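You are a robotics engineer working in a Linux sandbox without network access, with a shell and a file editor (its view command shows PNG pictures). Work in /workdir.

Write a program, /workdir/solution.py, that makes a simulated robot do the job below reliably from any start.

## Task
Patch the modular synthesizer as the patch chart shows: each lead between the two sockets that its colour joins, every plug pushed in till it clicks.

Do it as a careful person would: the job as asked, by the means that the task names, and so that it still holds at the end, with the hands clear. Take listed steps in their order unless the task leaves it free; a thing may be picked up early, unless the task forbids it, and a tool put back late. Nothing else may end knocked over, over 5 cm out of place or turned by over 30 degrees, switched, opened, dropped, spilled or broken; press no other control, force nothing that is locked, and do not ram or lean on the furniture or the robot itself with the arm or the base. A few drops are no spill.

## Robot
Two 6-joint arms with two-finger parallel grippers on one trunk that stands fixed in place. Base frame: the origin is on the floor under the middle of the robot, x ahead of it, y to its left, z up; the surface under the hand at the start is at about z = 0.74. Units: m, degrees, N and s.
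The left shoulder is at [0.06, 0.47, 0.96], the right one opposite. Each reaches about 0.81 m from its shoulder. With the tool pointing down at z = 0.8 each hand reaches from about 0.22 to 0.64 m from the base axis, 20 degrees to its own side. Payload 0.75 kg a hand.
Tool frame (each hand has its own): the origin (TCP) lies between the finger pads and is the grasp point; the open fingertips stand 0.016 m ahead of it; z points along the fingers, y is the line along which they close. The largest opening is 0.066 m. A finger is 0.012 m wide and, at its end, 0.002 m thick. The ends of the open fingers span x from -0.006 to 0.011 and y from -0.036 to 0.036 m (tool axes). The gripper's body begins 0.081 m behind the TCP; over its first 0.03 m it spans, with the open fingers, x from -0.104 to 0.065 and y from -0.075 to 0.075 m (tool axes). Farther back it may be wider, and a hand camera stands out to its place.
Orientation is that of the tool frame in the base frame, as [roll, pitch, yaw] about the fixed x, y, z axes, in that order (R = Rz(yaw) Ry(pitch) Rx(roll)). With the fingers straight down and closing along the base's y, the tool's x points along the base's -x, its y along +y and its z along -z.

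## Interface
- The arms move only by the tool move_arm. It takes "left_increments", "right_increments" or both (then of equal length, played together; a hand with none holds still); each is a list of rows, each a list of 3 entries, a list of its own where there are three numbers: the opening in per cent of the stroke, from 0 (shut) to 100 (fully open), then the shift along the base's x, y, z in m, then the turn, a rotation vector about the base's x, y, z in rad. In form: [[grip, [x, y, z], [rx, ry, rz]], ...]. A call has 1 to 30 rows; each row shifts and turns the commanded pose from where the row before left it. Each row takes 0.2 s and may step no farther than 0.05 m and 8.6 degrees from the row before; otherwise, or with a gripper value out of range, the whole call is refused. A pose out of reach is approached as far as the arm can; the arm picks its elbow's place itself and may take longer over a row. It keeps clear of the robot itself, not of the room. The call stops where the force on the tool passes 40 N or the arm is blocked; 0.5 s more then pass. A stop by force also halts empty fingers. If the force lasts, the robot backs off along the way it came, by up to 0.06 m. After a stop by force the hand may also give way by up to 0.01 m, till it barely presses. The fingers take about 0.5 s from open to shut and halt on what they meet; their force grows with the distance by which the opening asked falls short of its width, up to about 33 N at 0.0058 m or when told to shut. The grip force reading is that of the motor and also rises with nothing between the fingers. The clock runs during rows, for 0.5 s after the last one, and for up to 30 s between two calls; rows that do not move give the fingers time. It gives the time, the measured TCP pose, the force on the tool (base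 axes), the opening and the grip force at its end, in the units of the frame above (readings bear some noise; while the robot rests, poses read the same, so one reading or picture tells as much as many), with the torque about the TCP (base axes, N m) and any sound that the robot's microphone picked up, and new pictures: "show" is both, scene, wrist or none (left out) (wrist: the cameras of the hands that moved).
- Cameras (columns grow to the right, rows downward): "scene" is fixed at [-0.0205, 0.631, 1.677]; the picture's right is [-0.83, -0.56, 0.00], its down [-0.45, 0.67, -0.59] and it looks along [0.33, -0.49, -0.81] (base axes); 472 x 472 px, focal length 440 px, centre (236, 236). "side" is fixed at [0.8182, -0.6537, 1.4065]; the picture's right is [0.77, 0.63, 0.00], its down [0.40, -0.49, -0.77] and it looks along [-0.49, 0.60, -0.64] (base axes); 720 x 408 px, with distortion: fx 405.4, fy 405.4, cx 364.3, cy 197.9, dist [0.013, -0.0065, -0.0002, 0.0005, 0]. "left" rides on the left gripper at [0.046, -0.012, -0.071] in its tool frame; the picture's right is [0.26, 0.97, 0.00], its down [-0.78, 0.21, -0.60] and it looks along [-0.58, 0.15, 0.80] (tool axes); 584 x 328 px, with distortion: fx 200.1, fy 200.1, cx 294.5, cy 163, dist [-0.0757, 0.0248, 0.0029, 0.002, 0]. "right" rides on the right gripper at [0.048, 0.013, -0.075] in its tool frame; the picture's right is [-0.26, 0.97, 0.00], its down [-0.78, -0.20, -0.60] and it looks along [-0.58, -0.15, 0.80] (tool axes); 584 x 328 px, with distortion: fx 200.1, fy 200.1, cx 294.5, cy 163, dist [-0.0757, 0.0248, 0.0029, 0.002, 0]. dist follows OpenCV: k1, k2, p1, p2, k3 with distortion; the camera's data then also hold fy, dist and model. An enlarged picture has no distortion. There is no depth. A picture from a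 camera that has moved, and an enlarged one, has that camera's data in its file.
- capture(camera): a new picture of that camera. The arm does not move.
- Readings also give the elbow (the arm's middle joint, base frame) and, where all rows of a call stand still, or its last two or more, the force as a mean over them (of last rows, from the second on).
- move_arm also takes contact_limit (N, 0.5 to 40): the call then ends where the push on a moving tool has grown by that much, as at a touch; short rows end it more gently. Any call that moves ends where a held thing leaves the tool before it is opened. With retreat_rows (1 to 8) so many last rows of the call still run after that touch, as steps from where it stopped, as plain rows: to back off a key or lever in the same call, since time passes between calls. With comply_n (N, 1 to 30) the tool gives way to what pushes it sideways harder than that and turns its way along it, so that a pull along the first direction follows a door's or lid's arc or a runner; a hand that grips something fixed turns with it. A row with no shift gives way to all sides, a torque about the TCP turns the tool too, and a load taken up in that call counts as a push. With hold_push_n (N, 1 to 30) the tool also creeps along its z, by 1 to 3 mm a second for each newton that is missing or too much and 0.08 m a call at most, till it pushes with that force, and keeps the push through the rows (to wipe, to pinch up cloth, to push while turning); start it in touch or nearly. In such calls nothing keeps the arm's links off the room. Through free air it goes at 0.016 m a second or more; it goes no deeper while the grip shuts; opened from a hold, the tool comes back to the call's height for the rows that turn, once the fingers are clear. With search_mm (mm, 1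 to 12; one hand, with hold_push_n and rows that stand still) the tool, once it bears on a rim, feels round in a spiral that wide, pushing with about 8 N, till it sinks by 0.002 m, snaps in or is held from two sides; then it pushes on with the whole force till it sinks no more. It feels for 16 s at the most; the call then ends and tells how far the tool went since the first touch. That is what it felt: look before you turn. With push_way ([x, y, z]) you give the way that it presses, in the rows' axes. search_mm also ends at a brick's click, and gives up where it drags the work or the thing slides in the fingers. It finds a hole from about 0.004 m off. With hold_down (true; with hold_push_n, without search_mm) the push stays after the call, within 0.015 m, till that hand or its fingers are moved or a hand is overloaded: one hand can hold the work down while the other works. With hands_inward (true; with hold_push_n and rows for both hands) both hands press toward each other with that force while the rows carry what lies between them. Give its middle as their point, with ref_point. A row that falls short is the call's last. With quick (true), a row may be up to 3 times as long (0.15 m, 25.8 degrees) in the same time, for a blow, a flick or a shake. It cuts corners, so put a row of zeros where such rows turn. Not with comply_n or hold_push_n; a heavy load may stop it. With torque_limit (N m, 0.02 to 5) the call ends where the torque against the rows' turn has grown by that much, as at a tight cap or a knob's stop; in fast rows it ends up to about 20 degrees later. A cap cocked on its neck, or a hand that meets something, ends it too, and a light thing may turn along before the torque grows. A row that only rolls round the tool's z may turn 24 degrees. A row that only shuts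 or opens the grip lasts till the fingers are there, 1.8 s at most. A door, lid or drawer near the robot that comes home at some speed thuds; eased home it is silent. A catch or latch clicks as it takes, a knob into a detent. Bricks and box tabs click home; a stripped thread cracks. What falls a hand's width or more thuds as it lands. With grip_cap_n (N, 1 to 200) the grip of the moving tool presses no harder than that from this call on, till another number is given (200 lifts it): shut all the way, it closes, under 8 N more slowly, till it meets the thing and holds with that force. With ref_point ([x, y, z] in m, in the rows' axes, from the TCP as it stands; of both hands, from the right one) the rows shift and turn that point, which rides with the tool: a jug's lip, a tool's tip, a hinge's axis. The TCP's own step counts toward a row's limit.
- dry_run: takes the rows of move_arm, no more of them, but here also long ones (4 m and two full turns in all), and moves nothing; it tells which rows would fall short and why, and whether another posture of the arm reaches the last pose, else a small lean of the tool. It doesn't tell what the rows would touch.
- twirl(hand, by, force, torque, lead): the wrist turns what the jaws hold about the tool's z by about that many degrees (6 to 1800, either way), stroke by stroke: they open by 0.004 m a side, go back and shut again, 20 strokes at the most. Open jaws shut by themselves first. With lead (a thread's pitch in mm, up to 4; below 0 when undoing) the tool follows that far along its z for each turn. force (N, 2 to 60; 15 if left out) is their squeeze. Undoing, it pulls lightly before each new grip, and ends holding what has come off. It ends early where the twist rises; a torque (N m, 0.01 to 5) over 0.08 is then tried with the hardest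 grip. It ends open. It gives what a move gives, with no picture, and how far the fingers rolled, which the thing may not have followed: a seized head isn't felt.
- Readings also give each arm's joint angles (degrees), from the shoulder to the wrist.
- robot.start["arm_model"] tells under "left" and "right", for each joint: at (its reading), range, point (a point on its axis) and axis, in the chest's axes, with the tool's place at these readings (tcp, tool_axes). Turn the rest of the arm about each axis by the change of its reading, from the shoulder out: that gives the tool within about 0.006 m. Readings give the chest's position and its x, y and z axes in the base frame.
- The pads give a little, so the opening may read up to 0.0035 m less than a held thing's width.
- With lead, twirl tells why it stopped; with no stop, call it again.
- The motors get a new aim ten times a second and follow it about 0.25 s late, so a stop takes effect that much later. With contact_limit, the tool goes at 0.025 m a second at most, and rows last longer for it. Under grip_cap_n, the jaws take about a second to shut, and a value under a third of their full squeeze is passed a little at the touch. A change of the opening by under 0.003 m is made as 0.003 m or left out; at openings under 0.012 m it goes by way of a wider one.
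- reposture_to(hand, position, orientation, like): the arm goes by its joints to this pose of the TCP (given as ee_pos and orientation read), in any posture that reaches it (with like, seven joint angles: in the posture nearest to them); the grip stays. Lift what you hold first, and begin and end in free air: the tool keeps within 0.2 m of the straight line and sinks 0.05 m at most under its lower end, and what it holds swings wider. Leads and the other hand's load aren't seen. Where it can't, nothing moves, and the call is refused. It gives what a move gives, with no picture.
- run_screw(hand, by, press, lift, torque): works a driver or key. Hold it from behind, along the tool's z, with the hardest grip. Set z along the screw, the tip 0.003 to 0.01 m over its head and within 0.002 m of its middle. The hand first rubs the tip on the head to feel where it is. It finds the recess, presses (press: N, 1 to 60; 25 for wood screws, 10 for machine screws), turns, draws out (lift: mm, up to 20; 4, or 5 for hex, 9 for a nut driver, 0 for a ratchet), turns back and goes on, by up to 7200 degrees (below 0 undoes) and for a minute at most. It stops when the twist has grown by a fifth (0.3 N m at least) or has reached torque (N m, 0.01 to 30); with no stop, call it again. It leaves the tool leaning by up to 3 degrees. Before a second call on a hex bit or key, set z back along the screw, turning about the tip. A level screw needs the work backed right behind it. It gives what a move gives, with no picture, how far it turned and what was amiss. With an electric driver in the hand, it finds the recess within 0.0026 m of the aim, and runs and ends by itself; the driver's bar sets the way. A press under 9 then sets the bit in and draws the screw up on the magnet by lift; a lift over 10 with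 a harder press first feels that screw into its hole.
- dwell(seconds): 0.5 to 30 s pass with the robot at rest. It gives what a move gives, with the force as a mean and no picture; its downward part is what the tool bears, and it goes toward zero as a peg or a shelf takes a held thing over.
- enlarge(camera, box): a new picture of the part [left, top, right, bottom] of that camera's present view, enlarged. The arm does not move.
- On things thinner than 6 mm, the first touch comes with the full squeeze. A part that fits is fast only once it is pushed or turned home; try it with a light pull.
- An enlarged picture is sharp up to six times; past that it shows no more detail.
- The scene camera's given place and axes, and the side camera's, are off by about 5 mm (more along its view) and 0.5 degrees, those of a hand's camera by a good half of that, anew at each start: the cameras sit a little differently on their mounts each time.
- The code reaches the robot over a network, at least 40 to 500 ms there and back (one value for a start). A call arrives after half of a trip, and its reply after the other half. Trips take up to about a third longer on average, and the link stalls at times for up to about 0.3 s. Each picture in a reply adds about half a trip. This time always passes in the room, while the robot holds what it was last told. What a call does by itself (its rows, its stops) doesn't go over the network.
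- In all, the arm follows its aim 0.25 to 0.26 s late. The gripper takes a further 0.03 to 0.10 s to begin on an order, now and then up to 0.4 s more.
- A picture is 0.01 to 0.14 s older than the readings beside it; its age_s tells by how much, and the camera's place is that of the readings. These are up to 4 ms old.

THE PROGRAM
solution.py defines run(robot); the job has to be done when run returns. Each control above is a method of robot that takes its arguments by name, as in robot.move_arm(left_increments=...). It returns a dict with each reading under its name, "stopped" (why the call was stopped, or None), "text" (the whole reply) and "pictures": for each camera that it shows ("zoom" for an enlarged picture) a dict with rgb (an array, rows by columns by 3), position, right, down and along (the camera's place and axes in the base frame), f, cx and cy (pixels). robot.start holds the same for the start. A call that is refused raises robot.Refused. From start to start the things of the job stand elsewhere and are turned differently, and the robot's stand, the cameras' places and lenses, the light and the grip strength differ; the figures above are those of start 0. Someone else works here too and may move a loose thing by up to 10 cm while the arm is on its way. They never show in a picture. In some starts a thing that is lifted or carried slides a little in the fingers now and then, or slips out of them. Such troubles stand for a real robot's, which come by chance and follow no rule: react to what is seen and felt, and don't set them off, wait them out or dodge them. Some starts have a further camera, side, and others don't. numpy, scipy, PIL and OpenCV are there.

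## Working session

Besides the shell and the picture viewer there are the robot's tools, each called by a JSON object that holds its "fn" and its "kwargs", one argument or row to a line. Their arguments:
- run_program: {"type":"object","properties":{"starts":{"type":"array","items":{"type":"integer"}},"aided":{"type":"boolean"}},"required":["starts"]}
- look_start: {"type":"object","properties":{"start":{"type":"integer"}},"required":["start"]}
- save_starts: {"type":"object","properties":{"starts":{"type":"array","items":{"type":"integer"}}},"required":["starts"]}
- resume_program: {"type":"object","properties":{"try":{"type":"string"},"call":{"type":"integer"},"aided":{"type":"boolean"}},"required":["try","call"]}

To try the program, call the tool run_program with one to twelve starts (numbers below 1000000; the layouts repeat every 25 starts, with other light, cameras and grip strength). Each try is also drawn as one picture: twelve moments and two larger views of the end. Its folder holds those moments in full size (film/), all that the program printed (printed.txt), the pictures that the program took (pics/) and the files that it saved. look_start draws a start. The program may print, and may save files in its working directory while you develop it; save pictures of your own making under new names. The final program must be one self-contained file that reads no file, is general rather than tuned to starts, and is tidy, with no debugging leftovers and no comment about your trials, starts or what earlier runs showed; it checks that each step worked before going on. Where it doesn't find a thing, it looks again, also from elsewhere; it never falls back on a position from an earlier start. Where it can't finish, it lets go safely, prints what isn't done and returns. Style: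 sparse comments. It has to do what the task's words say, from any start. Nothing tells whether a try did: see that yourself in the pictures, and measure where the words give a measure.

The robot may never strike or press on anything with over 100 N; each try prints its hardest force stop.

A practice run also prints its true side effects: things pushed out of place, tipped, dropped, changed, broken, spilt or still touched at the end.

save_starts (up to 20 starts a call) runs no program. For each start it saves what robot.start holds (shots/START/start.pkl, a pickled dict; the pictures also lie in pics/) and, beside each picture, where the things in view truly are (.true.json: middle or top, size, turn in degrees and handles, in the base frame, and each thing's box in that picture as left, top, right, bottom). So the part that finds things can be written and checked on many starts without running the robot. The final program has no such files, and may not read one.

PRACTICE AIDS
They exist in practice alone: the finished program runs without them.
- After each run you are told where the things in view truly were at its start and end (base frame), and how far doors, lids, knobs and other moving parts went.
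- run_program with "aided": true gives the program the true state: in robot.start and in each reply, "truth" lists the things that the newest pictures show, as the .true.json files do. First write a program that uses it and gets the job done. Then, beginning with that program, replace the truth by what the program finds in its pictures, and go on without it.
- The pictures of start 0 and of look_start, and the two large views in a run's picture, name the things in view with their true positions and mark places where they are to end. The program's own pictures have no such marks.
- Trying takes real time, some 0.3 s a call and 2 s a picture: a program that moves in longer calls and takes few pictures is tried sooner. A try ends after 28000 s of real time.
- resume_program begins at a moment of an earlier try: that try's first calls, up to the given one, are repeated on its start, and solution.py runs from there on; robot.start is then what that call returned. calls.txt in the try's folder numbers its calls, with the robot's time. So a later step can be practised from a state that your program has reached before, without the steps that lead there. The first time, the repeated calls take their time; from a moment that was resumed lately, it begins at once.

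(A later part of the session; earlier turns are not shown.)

View /workdir/start0/pics/000_scene.png

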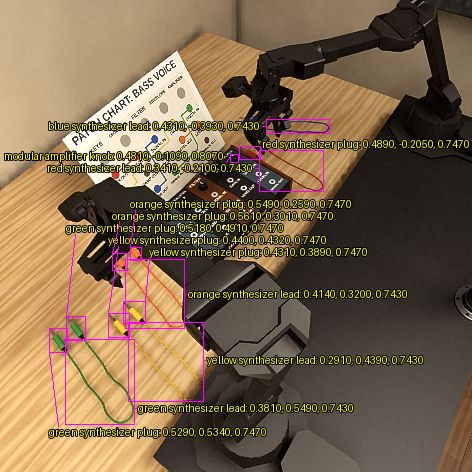

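View /workdir/start0/pics/000_side.png

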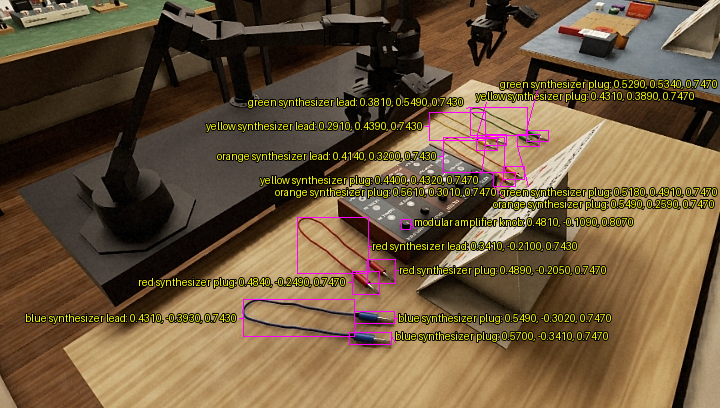

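```bash
cd /workdir; cat dev/montage.py; cat dev/truths.py; ls runs/005_start11/pics | head -80; cat runs/005_start11/calls.txt | head -50; ls shots/0 shots/0/pics; cat shots/0/pics/*scene*.true.json | head -c 2500
```

```text
import sys, cv2, numpy as np
def montage(files, cols, out, scale=1.0, labels=None):
    ims=[cv2.imread(f) if isinstance(f,str) else f for f in files]
    ims=[cv2.resize(i,None,fx=scale,fy=scale,interpolation=cv2.INTER_AREA if scale<1 else cv2.INTER_CUBIC) for i in ims]
    h=max(i.shape[0] for i in ims); w=max(i.shape[1] for i in ims)
    rows=(len(ims)+cols-1)//cols
    M=np.zeros((rows*h,cols*w,3),np.uint8)
    for k,i in enumerate(ims):
        r,c=divmod(k,cols); M[r*h:r*h+i.shape[0],c*w:c*w+i.shape[1]]=i
        if labels: 
            cv2.putText(M,str(labels[k]),(c*w+3,r*h+14),cv2.FONT_HERSHEY_SIMPLEX,0.5,(0,0,0),3)
            cv2.putText(M,str(labels[k]),(c*w+3,r*h+14),cv2.FONT_HERSHEY_SIMPLEX,0.5,(0,255,255),1)
    cv2.imwrite(out,M)
if __name__=='__main__':
    out=sys.argv[1]; cols=int(sys.argv[2]); scale=float(sys.argv[3]); f=sys.argv[4:]
    montage(f,cols,out,scale,[x.replace('/pics/','/')[-28:] for x in f])
import json, glob, pickle, numpy as np
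def things(s):
    out={}
    for f in glob.glob(f'/workdir/shots/{s}/pics/*.true.json'):
        for t in json.load(open(f))['things']:
            out[(t['name'],tuple(t.get('centre',t.get('top',[0]))))]=t
    return out
if __name__=='__main__':
    names=set()
    for s in range(25):
        T=things(s); st=pickle.load(open(f'/workdir/shots/{s}/start.pkl','rb'))
        print('start',s,list(st['pictures']),st['left_ee_pos'],st['right_ee_pos'],st['chest position'], st['arm_model']['left']['point'][1], 'f',st['pictures']['left']['f'],st['pictures']['left']['rgb'].shape)
        for k in sorted(T):
            t=T[k]; names.add(k[0])
            if 'lead' in k[0]: continue
            print('    ',k,t.get('yaw'),t.get('tilt'),t.get('size') if 'plug' not in k[0] else '')
    print(names)
000_left.json
000_left.png
000_right.json
000_right.png
000_scene.json
000_scene.png
000_side.json
000_side.png
005_right.json
005_right.png
006_right.json
006_right.png
008_right.json
008_right.png
009_right.json
009_right.png
010_right.json
010_right.png
013_zoom.json
013_zoom.png
016_zoom.json
016_zoom.png
018_zoom.json
018_zoom.png
021_right.json
021_right.png
022_zoom.json
022_zoom.png
023_right.json
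023_right.png
025_zoom.json
025_zoom.png
026_right.json
026_right.png
027_zoom.json
027_zoom.png
1 2.4 s move_arm
2 6.4 s move_arm
3 8.0 s move_arm
4 9.7 s move_arm
5 11.6 s move_arm
6 13.4 s move_arm
7 15.3 s move_arm
8 17.2 s move_arm
9 19.2 s move_arm
10 19.4 s enlarge
11 23.0 s move_arm
12 23.1 s enlarge
13 26.6 s move_arm
14 26.7 s enlarge
15 31.4 s move_arm
16 33.4 s move_arm
17 33.6 s enlarge
18 37.3 s move_arm
19 37.5 s enlarge
20 40.9 s move_arm
21 41.1 s enlarge
22 43.2 s move_arm
shots/0:
pics
start.pkl

shots/0/pics:
000_left.json
000_left.png
000_left.true.json
000_right.json
000_right.png
000_right.true.json
000_scene.json
000_scene.png
000_scene.true.json
000_side.json
000_side.png
000_side.true.json
{"time_s": 0.0, "things": [{"name": "red synthesizer lead", "centre": [0.341, -0.21, 0.743], "corners": [[0.248, -0.214, 0.742], [0.448, -0.245, 0.747], [0.454, -0.201, 0.747], [0.247, -0.186, 0.742]], "top_z": 0.747, "box": [259, 150, 323, 191]}, {"name": "red synthesizer plug", "centre": [0.489, -0.205, 0.747], "size": [0.015, 0.015, 0.076], "yaw": 83.0, "tilt": 90, "foot_top_z": [0.74, 0.755], "box": [239, 146, 260, 159]}, {"name": "red synthesizer plug", "centre": [0.484, -0.249, 0.747], "size": [0.015, 0.015, 0.076], "yaw": 83.0, "tilt": 90, "foot_top_z": [0.74, 0.755]}, {"name": "yellow synthesizer lead", "centre": [0.291, 0.439, 0.743], "corners": [[0.196, 0.441, 0.742], [0.396, 0.395, 0.747], [0.404, 0.439, 0.747], [0.201, 0.475, 0.742]], "top_z": 0.747, "box": [128, 322, 203, 401]}, {"name": "yellow synthesizer plug", "centre": [0.44, 0.432, 0.747], "size": [0.015, 0.015, 0.076], "yaw": 79.0, "tilt": 90, "foot_top_z": [0.74, 0.755], "box": [108, 313, 129, 337]}, {"name": "yellow synthesizer plug", "centre": [0.431, 0.389, 0.747], "size": [0.015, 0.015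, 0.076], "yaw": 79.0, "tilt": 90, "foot_top_z": [0.74, 0.755], "box": [123, 301, 145, 323]}, {"name": "blue synthesizer lead", "centre": [0.431, -0.393, 0.743], "corners": [[0.34, -0.423, 0.742], [0.352, -0.452, 0.742], [0.539, -0.358, 0.747], [0.517, -0.32, 0.747]], "top_z": 0.747, "box": [266, 119, 329, 133]}, {"name": "blue synthesizer plug", "centre": [0.549, -0.302, 0.747], "size": [0.015, 0.015, 0.076], "yaw": 119.0, "tilt": 90, "foot_top_z": [0.74, 0.755]}, {"name": "blue synthesizer plug", "centre": [0.57, -0.341, 0.747], "size": [0.015, 0.015, 0.076], "yaw": 119.0, "tilt": 90, "foot_top_z": [0.74, 0.755]}, {"name": "green synthesizer lead", "centre": [0.381, 0.549, 0.743], "corners": [[0.284, 0.56, 0.742], [0.483, 0.5, 0.747], [0.494, 0.543, 0.747], [0.294, 0.588, 0.742]], "top_z": 0.747, "box": [65, 339, 134, 424]}, {"name": "green synthesizer plug", "centre": [0.529, 0.534, 0.747], "size": [0.015, 0.015, 0.076], "yaw": 76.0, "tilt": 90, "foot_top_z": [0.74, 0.755], "box": [49, 328, 67, 352]}, {"name": "green synthesizer plug", "centre": [0.518, 0.491, 0.747], "size": [0.015, 0.015, 0.076], "yaw": 76.0, "tilt": 90, "foot_top_z": [0.74, 0.755], "box": [66, 316, 85, 340]}, {"name": "orange synthesizer lead", "centre": [0.414, 0.32, 0.743], "corners": [[0.319, 0.33, 0.742], [0.514, 0.268, 0.747], [0.526, 0.311, 0.747], [0.327, 0.364, 0.742]], "top_z": 0.747, "box": [125, 259, 184, 328]}, {"nam
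```

```bash
cd /workdir; python3 dev/montage.py view/m1.png 3 1 runs/005_start11/pics/{005_right,010_right,013_zoom,016_zoom,018_zoom,021_right,022_zoom,025_zoom,027_zoom}.png; ls runs/004_start2/pics | wc -l; python3 dev/montage.py view/m2.png 3 1 $(ls runs/004_start2/pics/*_left.png | sed -n '2p;5p;9p;13p;17p;21p')
```

```text
114
```

View /workdir/view/m1.png

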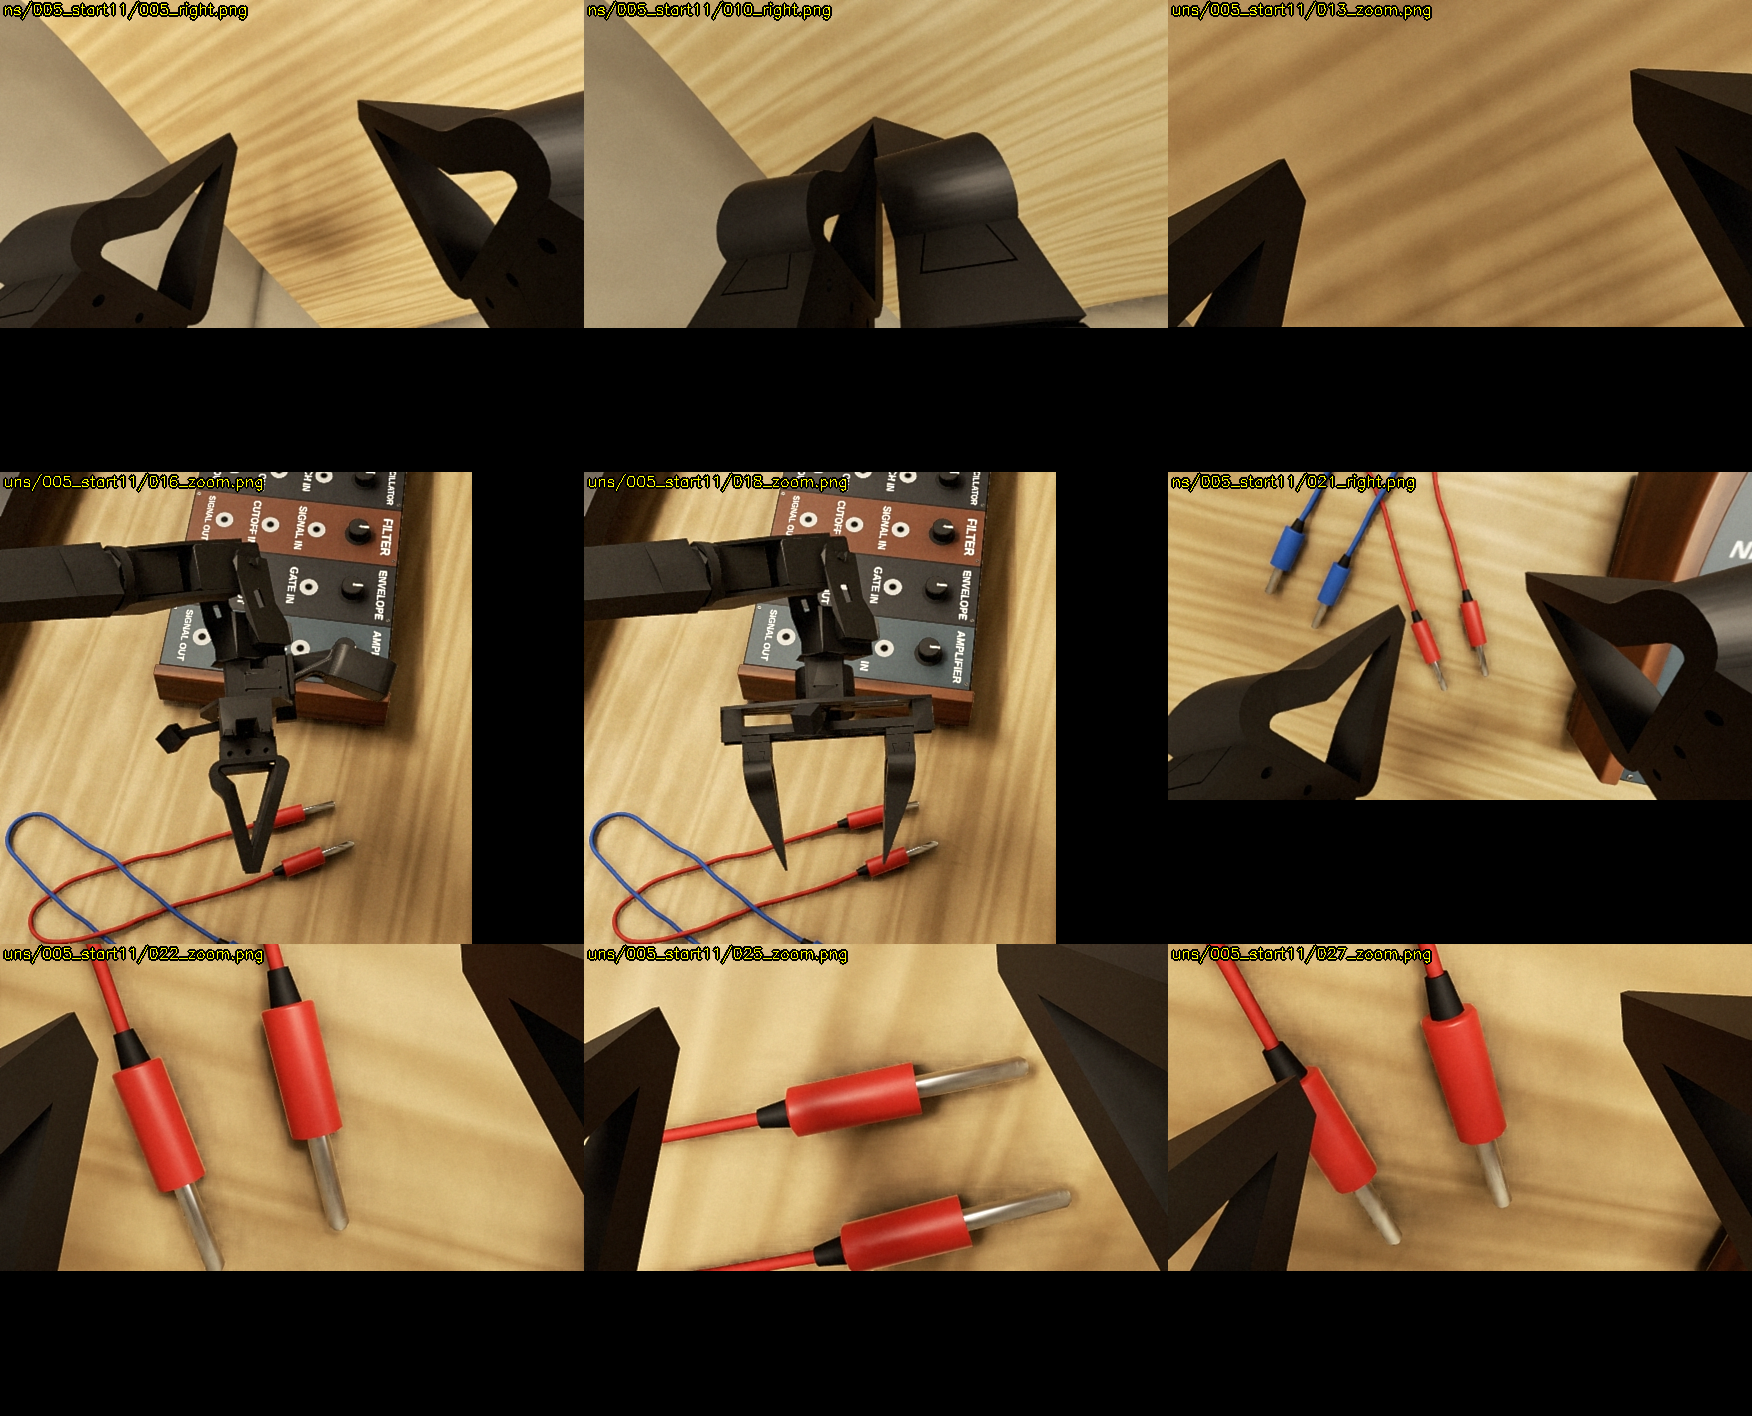

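View /workdir/view/m2.png

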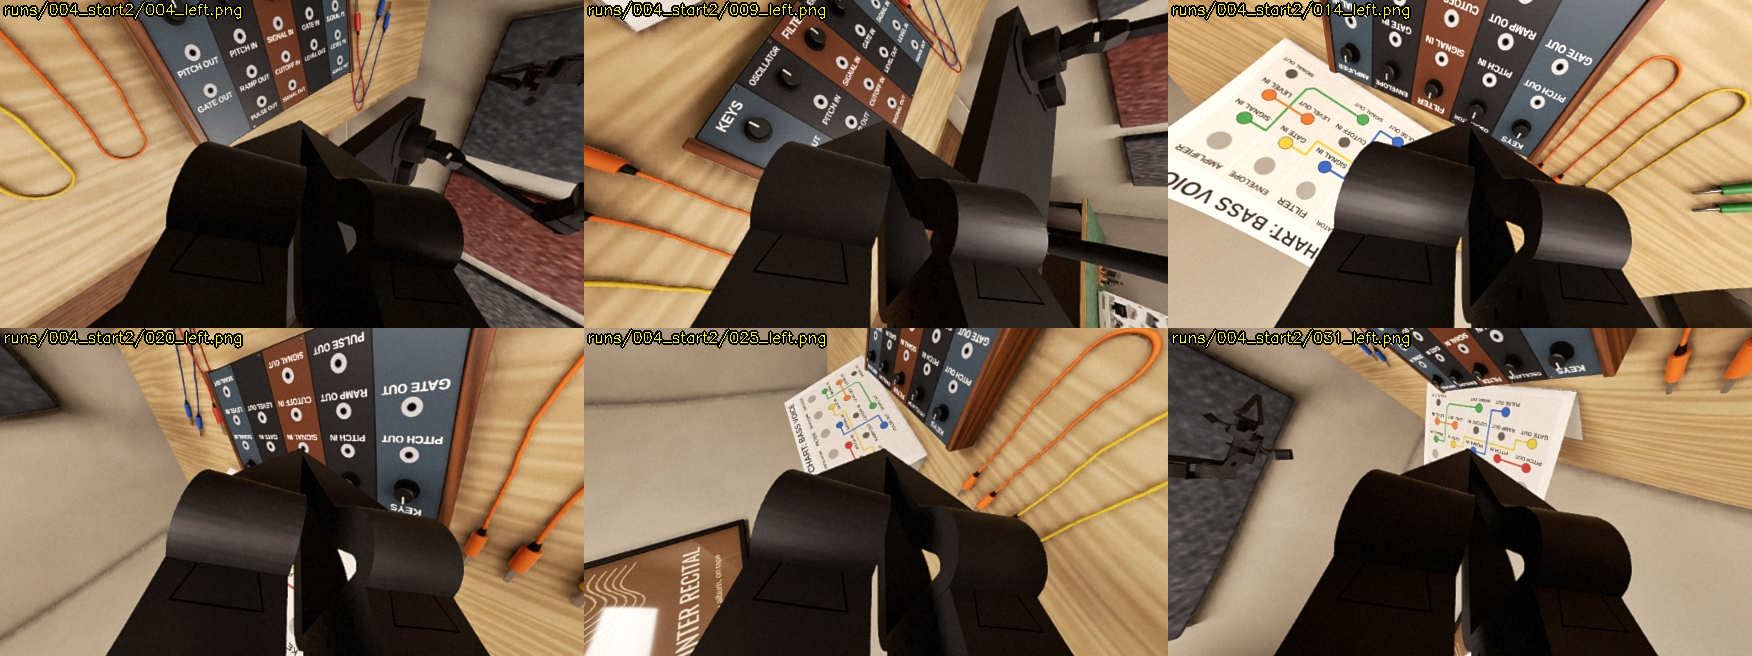

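```bash
cd /workdir; wc -l dev/e*.py; cat dev/e9.py; cat dev/x3.py; python3 - <<'E'
import pickle
st,log=pickle.load(open('runs/005_start11/log.pkl','rb'))
print(st['arm_model']['left'])
for n,k,r,c in log[7:10]:
    print(n,k if n!='move_arm' else '',{c:{a:b for a,b in p.items() if a!='rgb'} for c,p in r['pictures'].items()}, [x for x in r if x!='pictures'])
print(log[8][2]['text'])
E
```

```text
   27 dev/e1.py
   24 dev/e10.py
   27 dev/e2.py
   19 dev/e3.py
   16 dev/e4.py
   31 dev/e5.py
   13 dev/e6.py
   26 dev/e7.py
   35 dev/e8.py
   43 dev/e9.py
  261 total
import sys; sys.path.insert(0,'/workdir/dev')
from cam import *; from core0 import *; from truths import things; import json
COL=dict(red=(0,0,255),orange=(0,128,255),yellow=(0,220,220),green=(0,160,0),blue=(255,0,0),wood=(60,60,60))
img=np.full((700,1500,3),255,np.uint8); S={k:[] for k in COL}
for s in range(25):
    st=pickle.load(open(f'/workdir/shots/{s}/start.pkl','rb'))
    for cam in('left','right','scene'):
        rgb=st['pictures'][cam]['rgb']; hsv=cv2.cvtColor(cv2.blur(rgb,(3,3)),cv2.COLOR_RGB2HSV_FULL).astype(float); H=hsv[...,0]*360/256
        m=(H>20)&(H<55)&(hsv[...,1]>70)&(hsv[...,1]<170)&(hsv[...,2]>100); wood=np.median(rgb[m],0); S['wood'].append((wood,wood))
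        for t in json.load(open(f'/workdir/shots/{s}/pics/000_{cam}.true.json'))['things']:
            if 'plug' not in t['name'] or 'box' not in t: continue
            c=t['name'].split()[0]; l,tp,r,b=t['box']; sub=hsv[max(tp,0):b+1,max(l,0):r+1]
            if sub.size<200: continue
            h0=dict(red=2,orange=22,yellow=48,green=120,blue=222)[c]; dh=np.abs((sub[...,0]*360/256-h0+180)%360-180)
            sc=sub[...,1]*(dh<(30 if c in('green','blue') else 12))*(sub[...,2]>0.5*wood[0] if c in('yellow','orange') else sub[...,2]>50)
            sc=cv2.erode(sc,np.ones((3,3)))
            if sc.max()<(150 if c!='green' else 120): continue
            i,j=np.unravel_index(sc.argmax(),sc.shape); S[c].append((cv2.blur(rgb,(3,3))[max(tp,0)+i,max(l,0)+j].astype(float),wood))
for c,v in S.items():
    v=np.array(v); print(c,len(v),'rgb',np.median(v[:,0],0),'rel',np.percentile(v[:,0]/v[:,1],[5,50,95],axis=0).ravel())
    for a,w in v:
        for k,x in enumerate((a,a/w*[190,150,95])):
            u=np.log((x[0]+8)/(x[1]+8)); vv=np.log((x[1]+8)/(x[2]+8))
            cv2.circle(img,(int(k*750+300+u*170),int(430-vv*220)),3,COL[c],-1)
cv2.imwrite('/workdir/view/m3.png',img)
print(np.percentile(np.array(S['wood'])[:,0],[0,5,50,95,100],axis=0))
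# sag
from scipy.optimize import least_squares
for run in('004_start2','004_start11'):
  s,L=pickle.load(open(f'/workdir/runs/{run}/log.pkl','rb'))
  for h in SH:
    D=[]; prev=qread(s,h)
    for n,k,r,cmd in L:
        if h+'_increments' in k:
            q=qread(r,h)
            if h in r['pictures']: D.append((q,cmd[h],np.sign(q-prev)*(np.abs(q-prev)>0.01)))
            prev=q
    Q,C,Sg=map(np.array,zip(*D)); p,R=fk(SH[h],C); _,Rq=fk(SH[h],Q); tz=Rq[...,2]; out=np.cos(Q[:,0])*tz[:,0]+np.sin(Q[:,0])*tz[:,1]
    def res(x):
        C2=ik(SH[h],p+x[:3],R@Rot.from_rotvec(x[3:6]).as_matrix()); e=Q-C2+x[6:12]*Sg
        e[:,1]-=x[12]*(1.6*np.sin(Q[:,1])+np.sin(Q[:,1]+Q[:,2])+0.3*out); e[:,2]-=x[13]*(np.sin(Q[:,1]+Q[:,2])+0.3*out); e[:,4]-=x[14]*out
        return np.degrees(e).ravel()
    r=least_squares(res,np.zeros(15),loss='soft_l1',f_scale=0.3); print(run,h,r.x[:3]*1000,np.degrees(r.x[3:6]),'h',np.degrees(r.x[6:12]),'sag',np.degrees(r.x[12:]),'rms',res(r.x).reshape(-1,6).std(0))
def box(pic,P,half):
    q=np.array([pic['right'],pic['down'],pic['along']])@(np.array(P)-pic['position']); u=pic['cx']+pic['f']*q[0]/q[2]; v=pic['cy']+pic['f']*q[1]/q[2]; r=pic['f']*half/q[2]
    H,W=pic['rgb'].shape[:2]
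    return [int(max(0,u-r)),int(max(0,v-r)),int(min(W,u+r)),int(min(H,v+r))]
def run(robot):
    B=Bot(robot); h='right'; off=np.radians([-0.68,0.46,-0.38,0.67,0.35,3.85]); sc=robot.start['pictures']['scene']
    def got(p,R,**k):
        q=ik(SH[h],np.array(p),R)-off; r=B.goq(h,q,**k); return r
    B.go('left',[0.3,0.5,1.0],RR(0,0),g=0)
    B.go(h,[0.5,-0.55,0.9],RR(0,0))
    B.go(h,[0.55,-0.6,0.85],RR(-10,-10))
    for g in(100,75,50,25,0): B.goq(h,B.cmd[h],g=g,show='wrist',still=4)
    B.goq(h,B.cmd[h],g=100,still=4); B.call('enlarge',camera=h,box=[190,90,400,180])
    c=np.array([0.5,-0.35,0.95]); v=c-sc['position']; v/=np.linalg.norm(v); z=np.array([0,0,-1.]); z-=v*(z@v); z/=np.linalg.norm(z)
    for roll in(0,90):
        for sg in(1,-1):
            R=np.stack([np.cross(sg*v,z),sg*v,z],1)@rz(np.radians(roll)); q=ik(SH[h],c,R); print(np.degrees(q))
            if abs(q[5])<1.9: got(c,R); B.call('enlarge',camera='scene',box=box(sc,c-0.1*z,0.17)); break
    got([0.45,-0.3,0.9],RR(0,0))
    pl=[t for t in robot.start['truth'] if t['name']=='red synthesizer plug'][0]; P=np.array(pl['centre']); yaw=pl['yaw']-90
    for R,d in((RR(yaw,-25),0.06),(RR(yaw-90,-25),0.05),(RR(yaw,0),0.05)):
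        r=got(P+[0,0,d]-R@[-0.02,0,0.0]*1.0,R,show='wrist'); B.call('enlarge',camera=h,box=box(r['pictures'][h],P,0.045))
    got([0.4,-0.3,0.95],RR(0,0)); B.save()
{'at': [22.78, 7.07, 0.0, 80.86, 0.01, 93.32, 22.6], 'range': [[-175.0, 175.0], [-104.0, 70.0], [0.0, 0.0], [2.0, 178.0], [-175.0, 175.0], [-105.0, 126.0], [-175.0, 175.0]], 'point': [[0.06, 0.47, -0.048], [0.06, 0.47, 0.0], [0.06, 0.47, 0.0], [0.1486, 0.4328, 0.2904], [0.3328, 0.3554, 0.2976], [0.425, 0.3167, 0.3012], [0.4229, 0.3176, 0.1965]], 'axis': [[0.0, 0.0, -1.0], [0.3872, 0.922, 0.0], [0.0, 0.0, 0.0], [0.3872, 0.922, 0.0], [-0.9214, 0.387, -0.036], [0.3872, 0.922, -0.0002], [0.0202, -0.0083, 0.9998]], 'slides': [False, False, False, False, False, False, False], 'tcp': [0.421, 0.3184, 0.1015], 'tool_axes': [[-0.9998, 0.0023, 0.0194], [0.0025, 1.0, 0.0083], [-0.0194, 0.0083, -0.9998]]}
move_arm  {'right': {'position': array([ 0.5143, -0.5804,  0.9324]), 'right': array([ 0.4191,  0.9076, -0.0251]), 'down': array([ 0.8198, -0.3665,  0.4398]), 'along': array([ 0.39  , -0.205 , -0.8977]), 'f': 200.1, 'cx': 294.5, 'cy': 163.0, 'fy': 200.1, 'dist': array([-0.0757,  0.0248,  0.0029,  0.002 ,  0.    ]), 'model': 'radial', 'age_s': 0.031}} ['stopped', 'text', 'time', 'left_ee_pos', 'left_orientation', 'left_force', 'left_mean force', 'left_torque', 'left_opening', 'left_grip_force', 'left_joint angles', 'left_elbow', 'right_ee_pos', 'right_orientation', 'right_force', 'right_mean force', 'right_torque', 'right_opening', 'right_grip_force', 'right_joint angles', 'right_elbow', "right joints allow a turn about the tool's z of", 'chest position', 'chest axes', 'truth']
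move_arm  {} ['stopped', 'text', 'time', 'left_ee_pos', 'left_orientation', 'left_force', 'left_mean force', 'left_torque', 'left_opening', 'left_grip_force', 'left_joint angles', 'left_elbow', 'right_ee_pos', 'right_orientation', 'right_force', 'right_mean force', 'right_torque', 'right_opening', 'right_grip_force', 'right_joint angles', 'right_elbow', "right joints allow a turn about the tool's z of", 'chest position', 'chest axes', 'truth']
enlarge {'camera': 'right', 'box': [190, 90, 400, 180]} {'zoom': {'position': array([ 0.5144, -0.5804,  0.9323]), 'right': array([ 0.4193,  0.9075, -0.0247]), 'down': array([ 0.8196, -0.3667,  0.44  ]), 'along': array([ 0.3903, -0.2048, -0.8976]), 'f': 539.6, 'cx': 291.7, 'cy': 242.4, 'age_s': 0.041}} ['stopped', 'text', '2.70 times; it has an f, cx and cy of its own', 'truth']
time: 19.2
left_ee_pos: [0.2999, 0.4994, 1.0038]
left_orientation: [-179.6, 0.1, -179.8]
left_force: [1.8, 0.3, -0.4]
left_mean force: [2.62, 0.31, 0.55]
left_torque: [0.02, 0.05, 0.01]
left_opening: 0.0
left_grip_force: 24.7
left_joint angles: [-7.4, -21.2, 0.0, 122.2, 0.5, 78.9, -7.3]
left_elbow: [0.0071, 0.4631, 1.2608]
right_ee_pos: [0.5457, -0.5974, 0.8497]
right_orientation: [178.7, -10.5, 170.1]
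right_force: [-2.3, 1.0, -0.3]
right_mean force: [-3.02, 0.9, 0.12]
right_torque: [-0.02, -0.03, -0.04]
right_opening: 0.0655
right_grip_force: 0.0
right_joint angles: [-14.9, 44.2, 0.0, 62.7, 0.4, 83.7, -5.0]
right_elbow: [0.3029, -0.5348, 1.1328]
right joints allow a turn about the tool's z of: [180.0, -170.0]
chest position: [0.0, 0.0001, 0.9602]
chest axes: [[1.0, 0.0, 0.0], [0.0, 1.0, 0.0], [0.0, 0.0, 1.0]]
```

```bash
cd /workdir; cat dev/e8.py; cat dev/e5.py | head -40; python3 - <<'E'
import pickle, numpy as np
from scipy.spatial.transform import Rotation as Rot
np.set_printoptions(precision=4,suppress=True,linewidth=200)
for s in range(0,25,3):
    st=pickle.load(open(f'shots/{s}/start.pkl','rb'))
    for h in ('left',):
        p=st['pictures'][h]; R=Rot.from_euler('xyz',st[h+'_orientation'],degrees=True).as_matrix()
        print(s,R.T@(p['position']-np.array(st[h+'_ee_pos'])),R.T@p['along'],R.T@p['right'],p['f'],p.get('fy'),p['cx'],p['cy'],p.get('dist'),p['rgb'].shape, st['chest position'],st['arm_model'][h]['point'][1])
E
```

```text
import sys; sys.path.insert(0,'/workdir/dev')
from cam import *; from core0 import *; from scipy.optimize import least_squares; from scipy import ndimage as ndi
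s,L=pickle.load(open('/workdir/runs/005_start11/log.pkl','rb')); h='right'
mnt=np.array([48.17-1.11,12.78-0.41,-74.42-3.43])/1000; mr=Rot.from_rotvec(np.radians([-0.38,-0.06,0.05])).as_matrix()
V=[]; last=s
for i,(n,k,r,cmd) in enumerate(L[:10]):
    if 'left_ee_pos' in r: last=r
    for nm,p in r['pictures'].items():
        c=Cam(p); c.R=mr@rot(last,h).T@c.R; c.p=mnt.copy(); o=last[h+'_opening']; print(i,nm,o)
        if o>0.02: V.append((c,o,c.rgb.astype(np.float32).mean(2)))
print(Rot.from_matrix(rot(last,h).T@Cam(p).R).as_matrix())
def edges(x,o,sg):
    A=np.array([x[0],sg*(o/2+x[1]),x[2]]); B=np.array([x[3],sg*(o/2+x[4]),x[5]])
    A2=np.array([x[6],sg*(o/2+x[7]),-0.025]); B2=np.array([x[8],sg*(o/2+x[9]),-0.015])
    return [(A2,A),(A,B),(B,B2)]
x=np.array([-0.0015,0,0.0158,0.0085,0.001,0.0158,-0.014,0.0035,0.0135,0.009,0])
for it in range(5):
    obs=[]
    for c,o,g in V:
        c.p=mnt+[0,x[10],0]; W=(6 if it<2 else 3)*c.K[0,0]/200
        for sg in(-1,1):
            for e,(a,b) in enumerate(edges(x,o,sg)):
                for t in np.linspace(0.15,0.85,8):
                    u=c.project(a+t*(b-a)); d=c.project(a+(t+.01)*(b-a))-u; d/=np.linalg.norm(d); n=np.array([-d[1],d[0]])
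                    ts=np.linspace(-W,W,49); pts=u+ts[:,None]*n
                    if pts.min()<0 or pts[:,1].max()>326: continue
                    v=ndi.map_coordinates(g,pts.T[::-1],order=1); gr=np.abs(np.gradient(ndi.gaussian_filter1d(v,2)))
                    if np.ptp(v)<40: continue
                    w=np.maximum(gr-0.4*gr.max(),0); obs.append((c,o,sg,e,u+n*(w@ts/w.sum())))
    def res(x):
        out=[]
        for c,o,sg,e,u in obs:
            c.p=mnt+[0,x[10],0]; a,b=edges(x,o,sg)[e]; n=np.cross(a-c.p,b-c.p); out.append(c.rays(u)[0]@n/np.linalg.norm(n)*200)
        return np.r_[out,(x[2]-x[5])*300]
    r=least_squares(res,x,loss='soft_l1',f_scale=0.3,x_scale=0.001); x=r.x; print(len(obs),np.median(np.abs(r.fun)),np.abs(r.fun).mean(),x*1000)
import sys; sys.path.insert(0,'/workdir/dev')
from panel import *; from core0 import *
np.set_printoptions(precision=2,suppress=True,linewidth=200)
def feats(q):
    a1=q[1]; a2=q[1]+q[2]; R=rz(q[0])@ry(a2); R4=R@rz(q[3]); tz=(R4@ry(q[4]))[:,2]
    g=np.array([0,0,-1.]); Y=rz(q[0])[:,1]
    t5=np.cross(tz,g)@R4[:,1]; t4=np.cross(tz,g)@R[:,2]; th=np.cross(tz,g)@Y
    return np.sin(a1),np.sin(a2),th,t4,t5
for run in sys.argv[1:]:
  t,out=pickle.load(open(f'/workdir/dev/cal_{run}.pkl','rb'))
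  for h in SH:
    D=[o for o in out if o['h']==h]
    M=[]
    for o in D:
        p,R=fk(SH[h],o['q']); M.append(np.r_[R.T@(o['c'].p-p),Rot.from_matrix(R.T@o['c'].R).as_rotvec()])
    M=np.array(M); m=M.mean(0); print(run,h,len(D),'mount',m[:3]*1000,M.std(0)*1000)
    def dq(x,o,mode):
        q=o['q']; d=x[:6].copy(); f=feats(q)
        if 'g' in mode: d+=[0,x[12]*(f[0]*1.6+f[1]+0.2*f[2]),x[13]*(f[1]+0.2*f[2]),x[14]*f[3],x[15]*f[4],0]
        if 'b' in mode: d+=x[16:22]*np.sign(o['q']-o['prev'])
        if 's' in mode: d+=x[22:28]*np.sign([0,f[0]*1.6+f[1],f[1],f[3],f[4],0])
        return d
    for mode in['','g','gb','gs','gbs']:
        def res(x):
            E=[]
            for o in D:
                p,R=fk(SH[h],o['q']+dq(x,o,mode)); cp=p+R@(m[:3]+x[6:9]); cR=R@Rot.from_rotvec(x[9:12]).as_matrix()@Rot.from_rotvec(m[3:]).as_matrix()
                E.append(np.r_[(cp-o['c2'].p-x[28:31])*1000,np.degrees(Rot.from_matrix(cR@o['c2'].R.T).as_rotvec())*4])
            return np.r_[np.ravel(E),x[:6]/0.05,x[6:9]/0.004,x[9:12]/0.006,x[12:28]/0.03,x[28:31]/0.001]
        r=least_squares(res,np.zeros(31)); E=r.fun[:6*len(D)].reshape(-1,6)
        print('  ',mode,'rms',np.sqrt((E**2).mean(0))/[1,1,1,4,4,4],'off',np.degrees(r.x[:6]),'mnt',r.x[6:9]*1000,np.degrees(r.x[9:12]),'g',np.degrees(r.x[12:16]),'b',np.degrees(r.x[16:22]) if 'b' in mode else '',np.degrees(r.x[22:28]) if 's' in mode else '',r.x[28:]*1000)
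0 [ 0.0462 -0.0109 -0.0702] [-0.5774  0.1524  0.8021] [0.2565 0.9666 0.001 ] 200.1 200.1 294.5 163.0 [-0.0757  0.0248  0.0029  0.002   0.    ] (328, 584, 3) [-0.0002, -0.0001, 0.96] [0.06, 0.47, 0.0]
3 [ 0.0486 -0.0116 -0.0737] [-0.5773  0.1525  0.8022] [0.2559 0.9667 0.0004] 200.1 200.1 294.5 163.0 [-0.0757  0.0248  0.0029  0.002   0.    ] (328, 584, 3) [0.0002, 0.0, 0.96] [0.06, 0.47, 0.0]
6 [ 0.048  -0.0115 -0.0738] [-0.5769  0.1514  0.8026] [0.254  0.9672 0.0001] 200.1 200.1 294.5 163.0 [-0.0757  0.0248  0.0029  0.002   0.    ] (328, 584, 3) [0.0001, -0.0001, 0.9602] [0.06, 0.47, 0.0]
9 [ 0.0479 -0.0113 -0.0736] [-0.5771  0.1508  0.8027] [0.2531 0.9674 0.0002] 200.1 200.1 294.5 163.0 [-0.0757  0.0248  0.0029  0.002   0.    ] (328, 584, 3) [-0.0001, -0.0, 0.9601] [0.06, 0.47, 0.0]
12 [ 0.0473 -0.0142 -0.0739] [-0.5777  0.1541  0.8016] [ 0.2575  0.9663 -0.0002] 200.1 200.1 294.5 163.0 [-0.0757  0.0248  0.0029  0.002   0.    ] (328, 584, 3) [0.0001, 0.0001, 0.96] [0.06, 0.47, 0.0]
15 [ 0.0472 -0.0121 -0.0738] [-0.5767  0.1523  0.8027] [0.2557 0.9668 0.0003] 200.1 200.1 294.5 163.0 [-0.0757  0.0248  0.0029  0.002   0.    ] (328, 584, 3) [0.0, -0.0002, 0.9601] [0.06, 0.47, 0.0]
18 [ 0.0478 -0.0119 -0.0739] [-0.5771  0.1533  0.8022] [ 0.2557  0.9668 -0.0007] 200.1 200.1 294.5 163.0 [-0.0757  0.0248  0.0029  0.002   0.    ] (328, 584, 3) [0.0, 0.0, 0.96] [0.06, 0.47, 0.0]
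21 [ 0.0483 -0.014  -0.0737] [-0.5772  0.1534  0.802 ] [ 0.2559  0.9666 -0.0006] 200.1 200.1 294.5 163.0 [-0.0757  0.0248  0.0029  0.002   0.    ] (328, 584, 3) [0.0001, -0.0002, 0.9599] [0.06, 0.47, 0.0]
24 [ 0.047  -0.0123 -0.0742] [-0.5769  0.1515  0.8027] [ 0.2539  0.9672 -0.0001] 200.1 200.1 294.5 163.0 [-0.0757  0.0248  0.0029  0.002   0.    ] (328, 584, 3) [0.0, 0.0001, 0.9601] [0.06, 0.47, 0.0]
```

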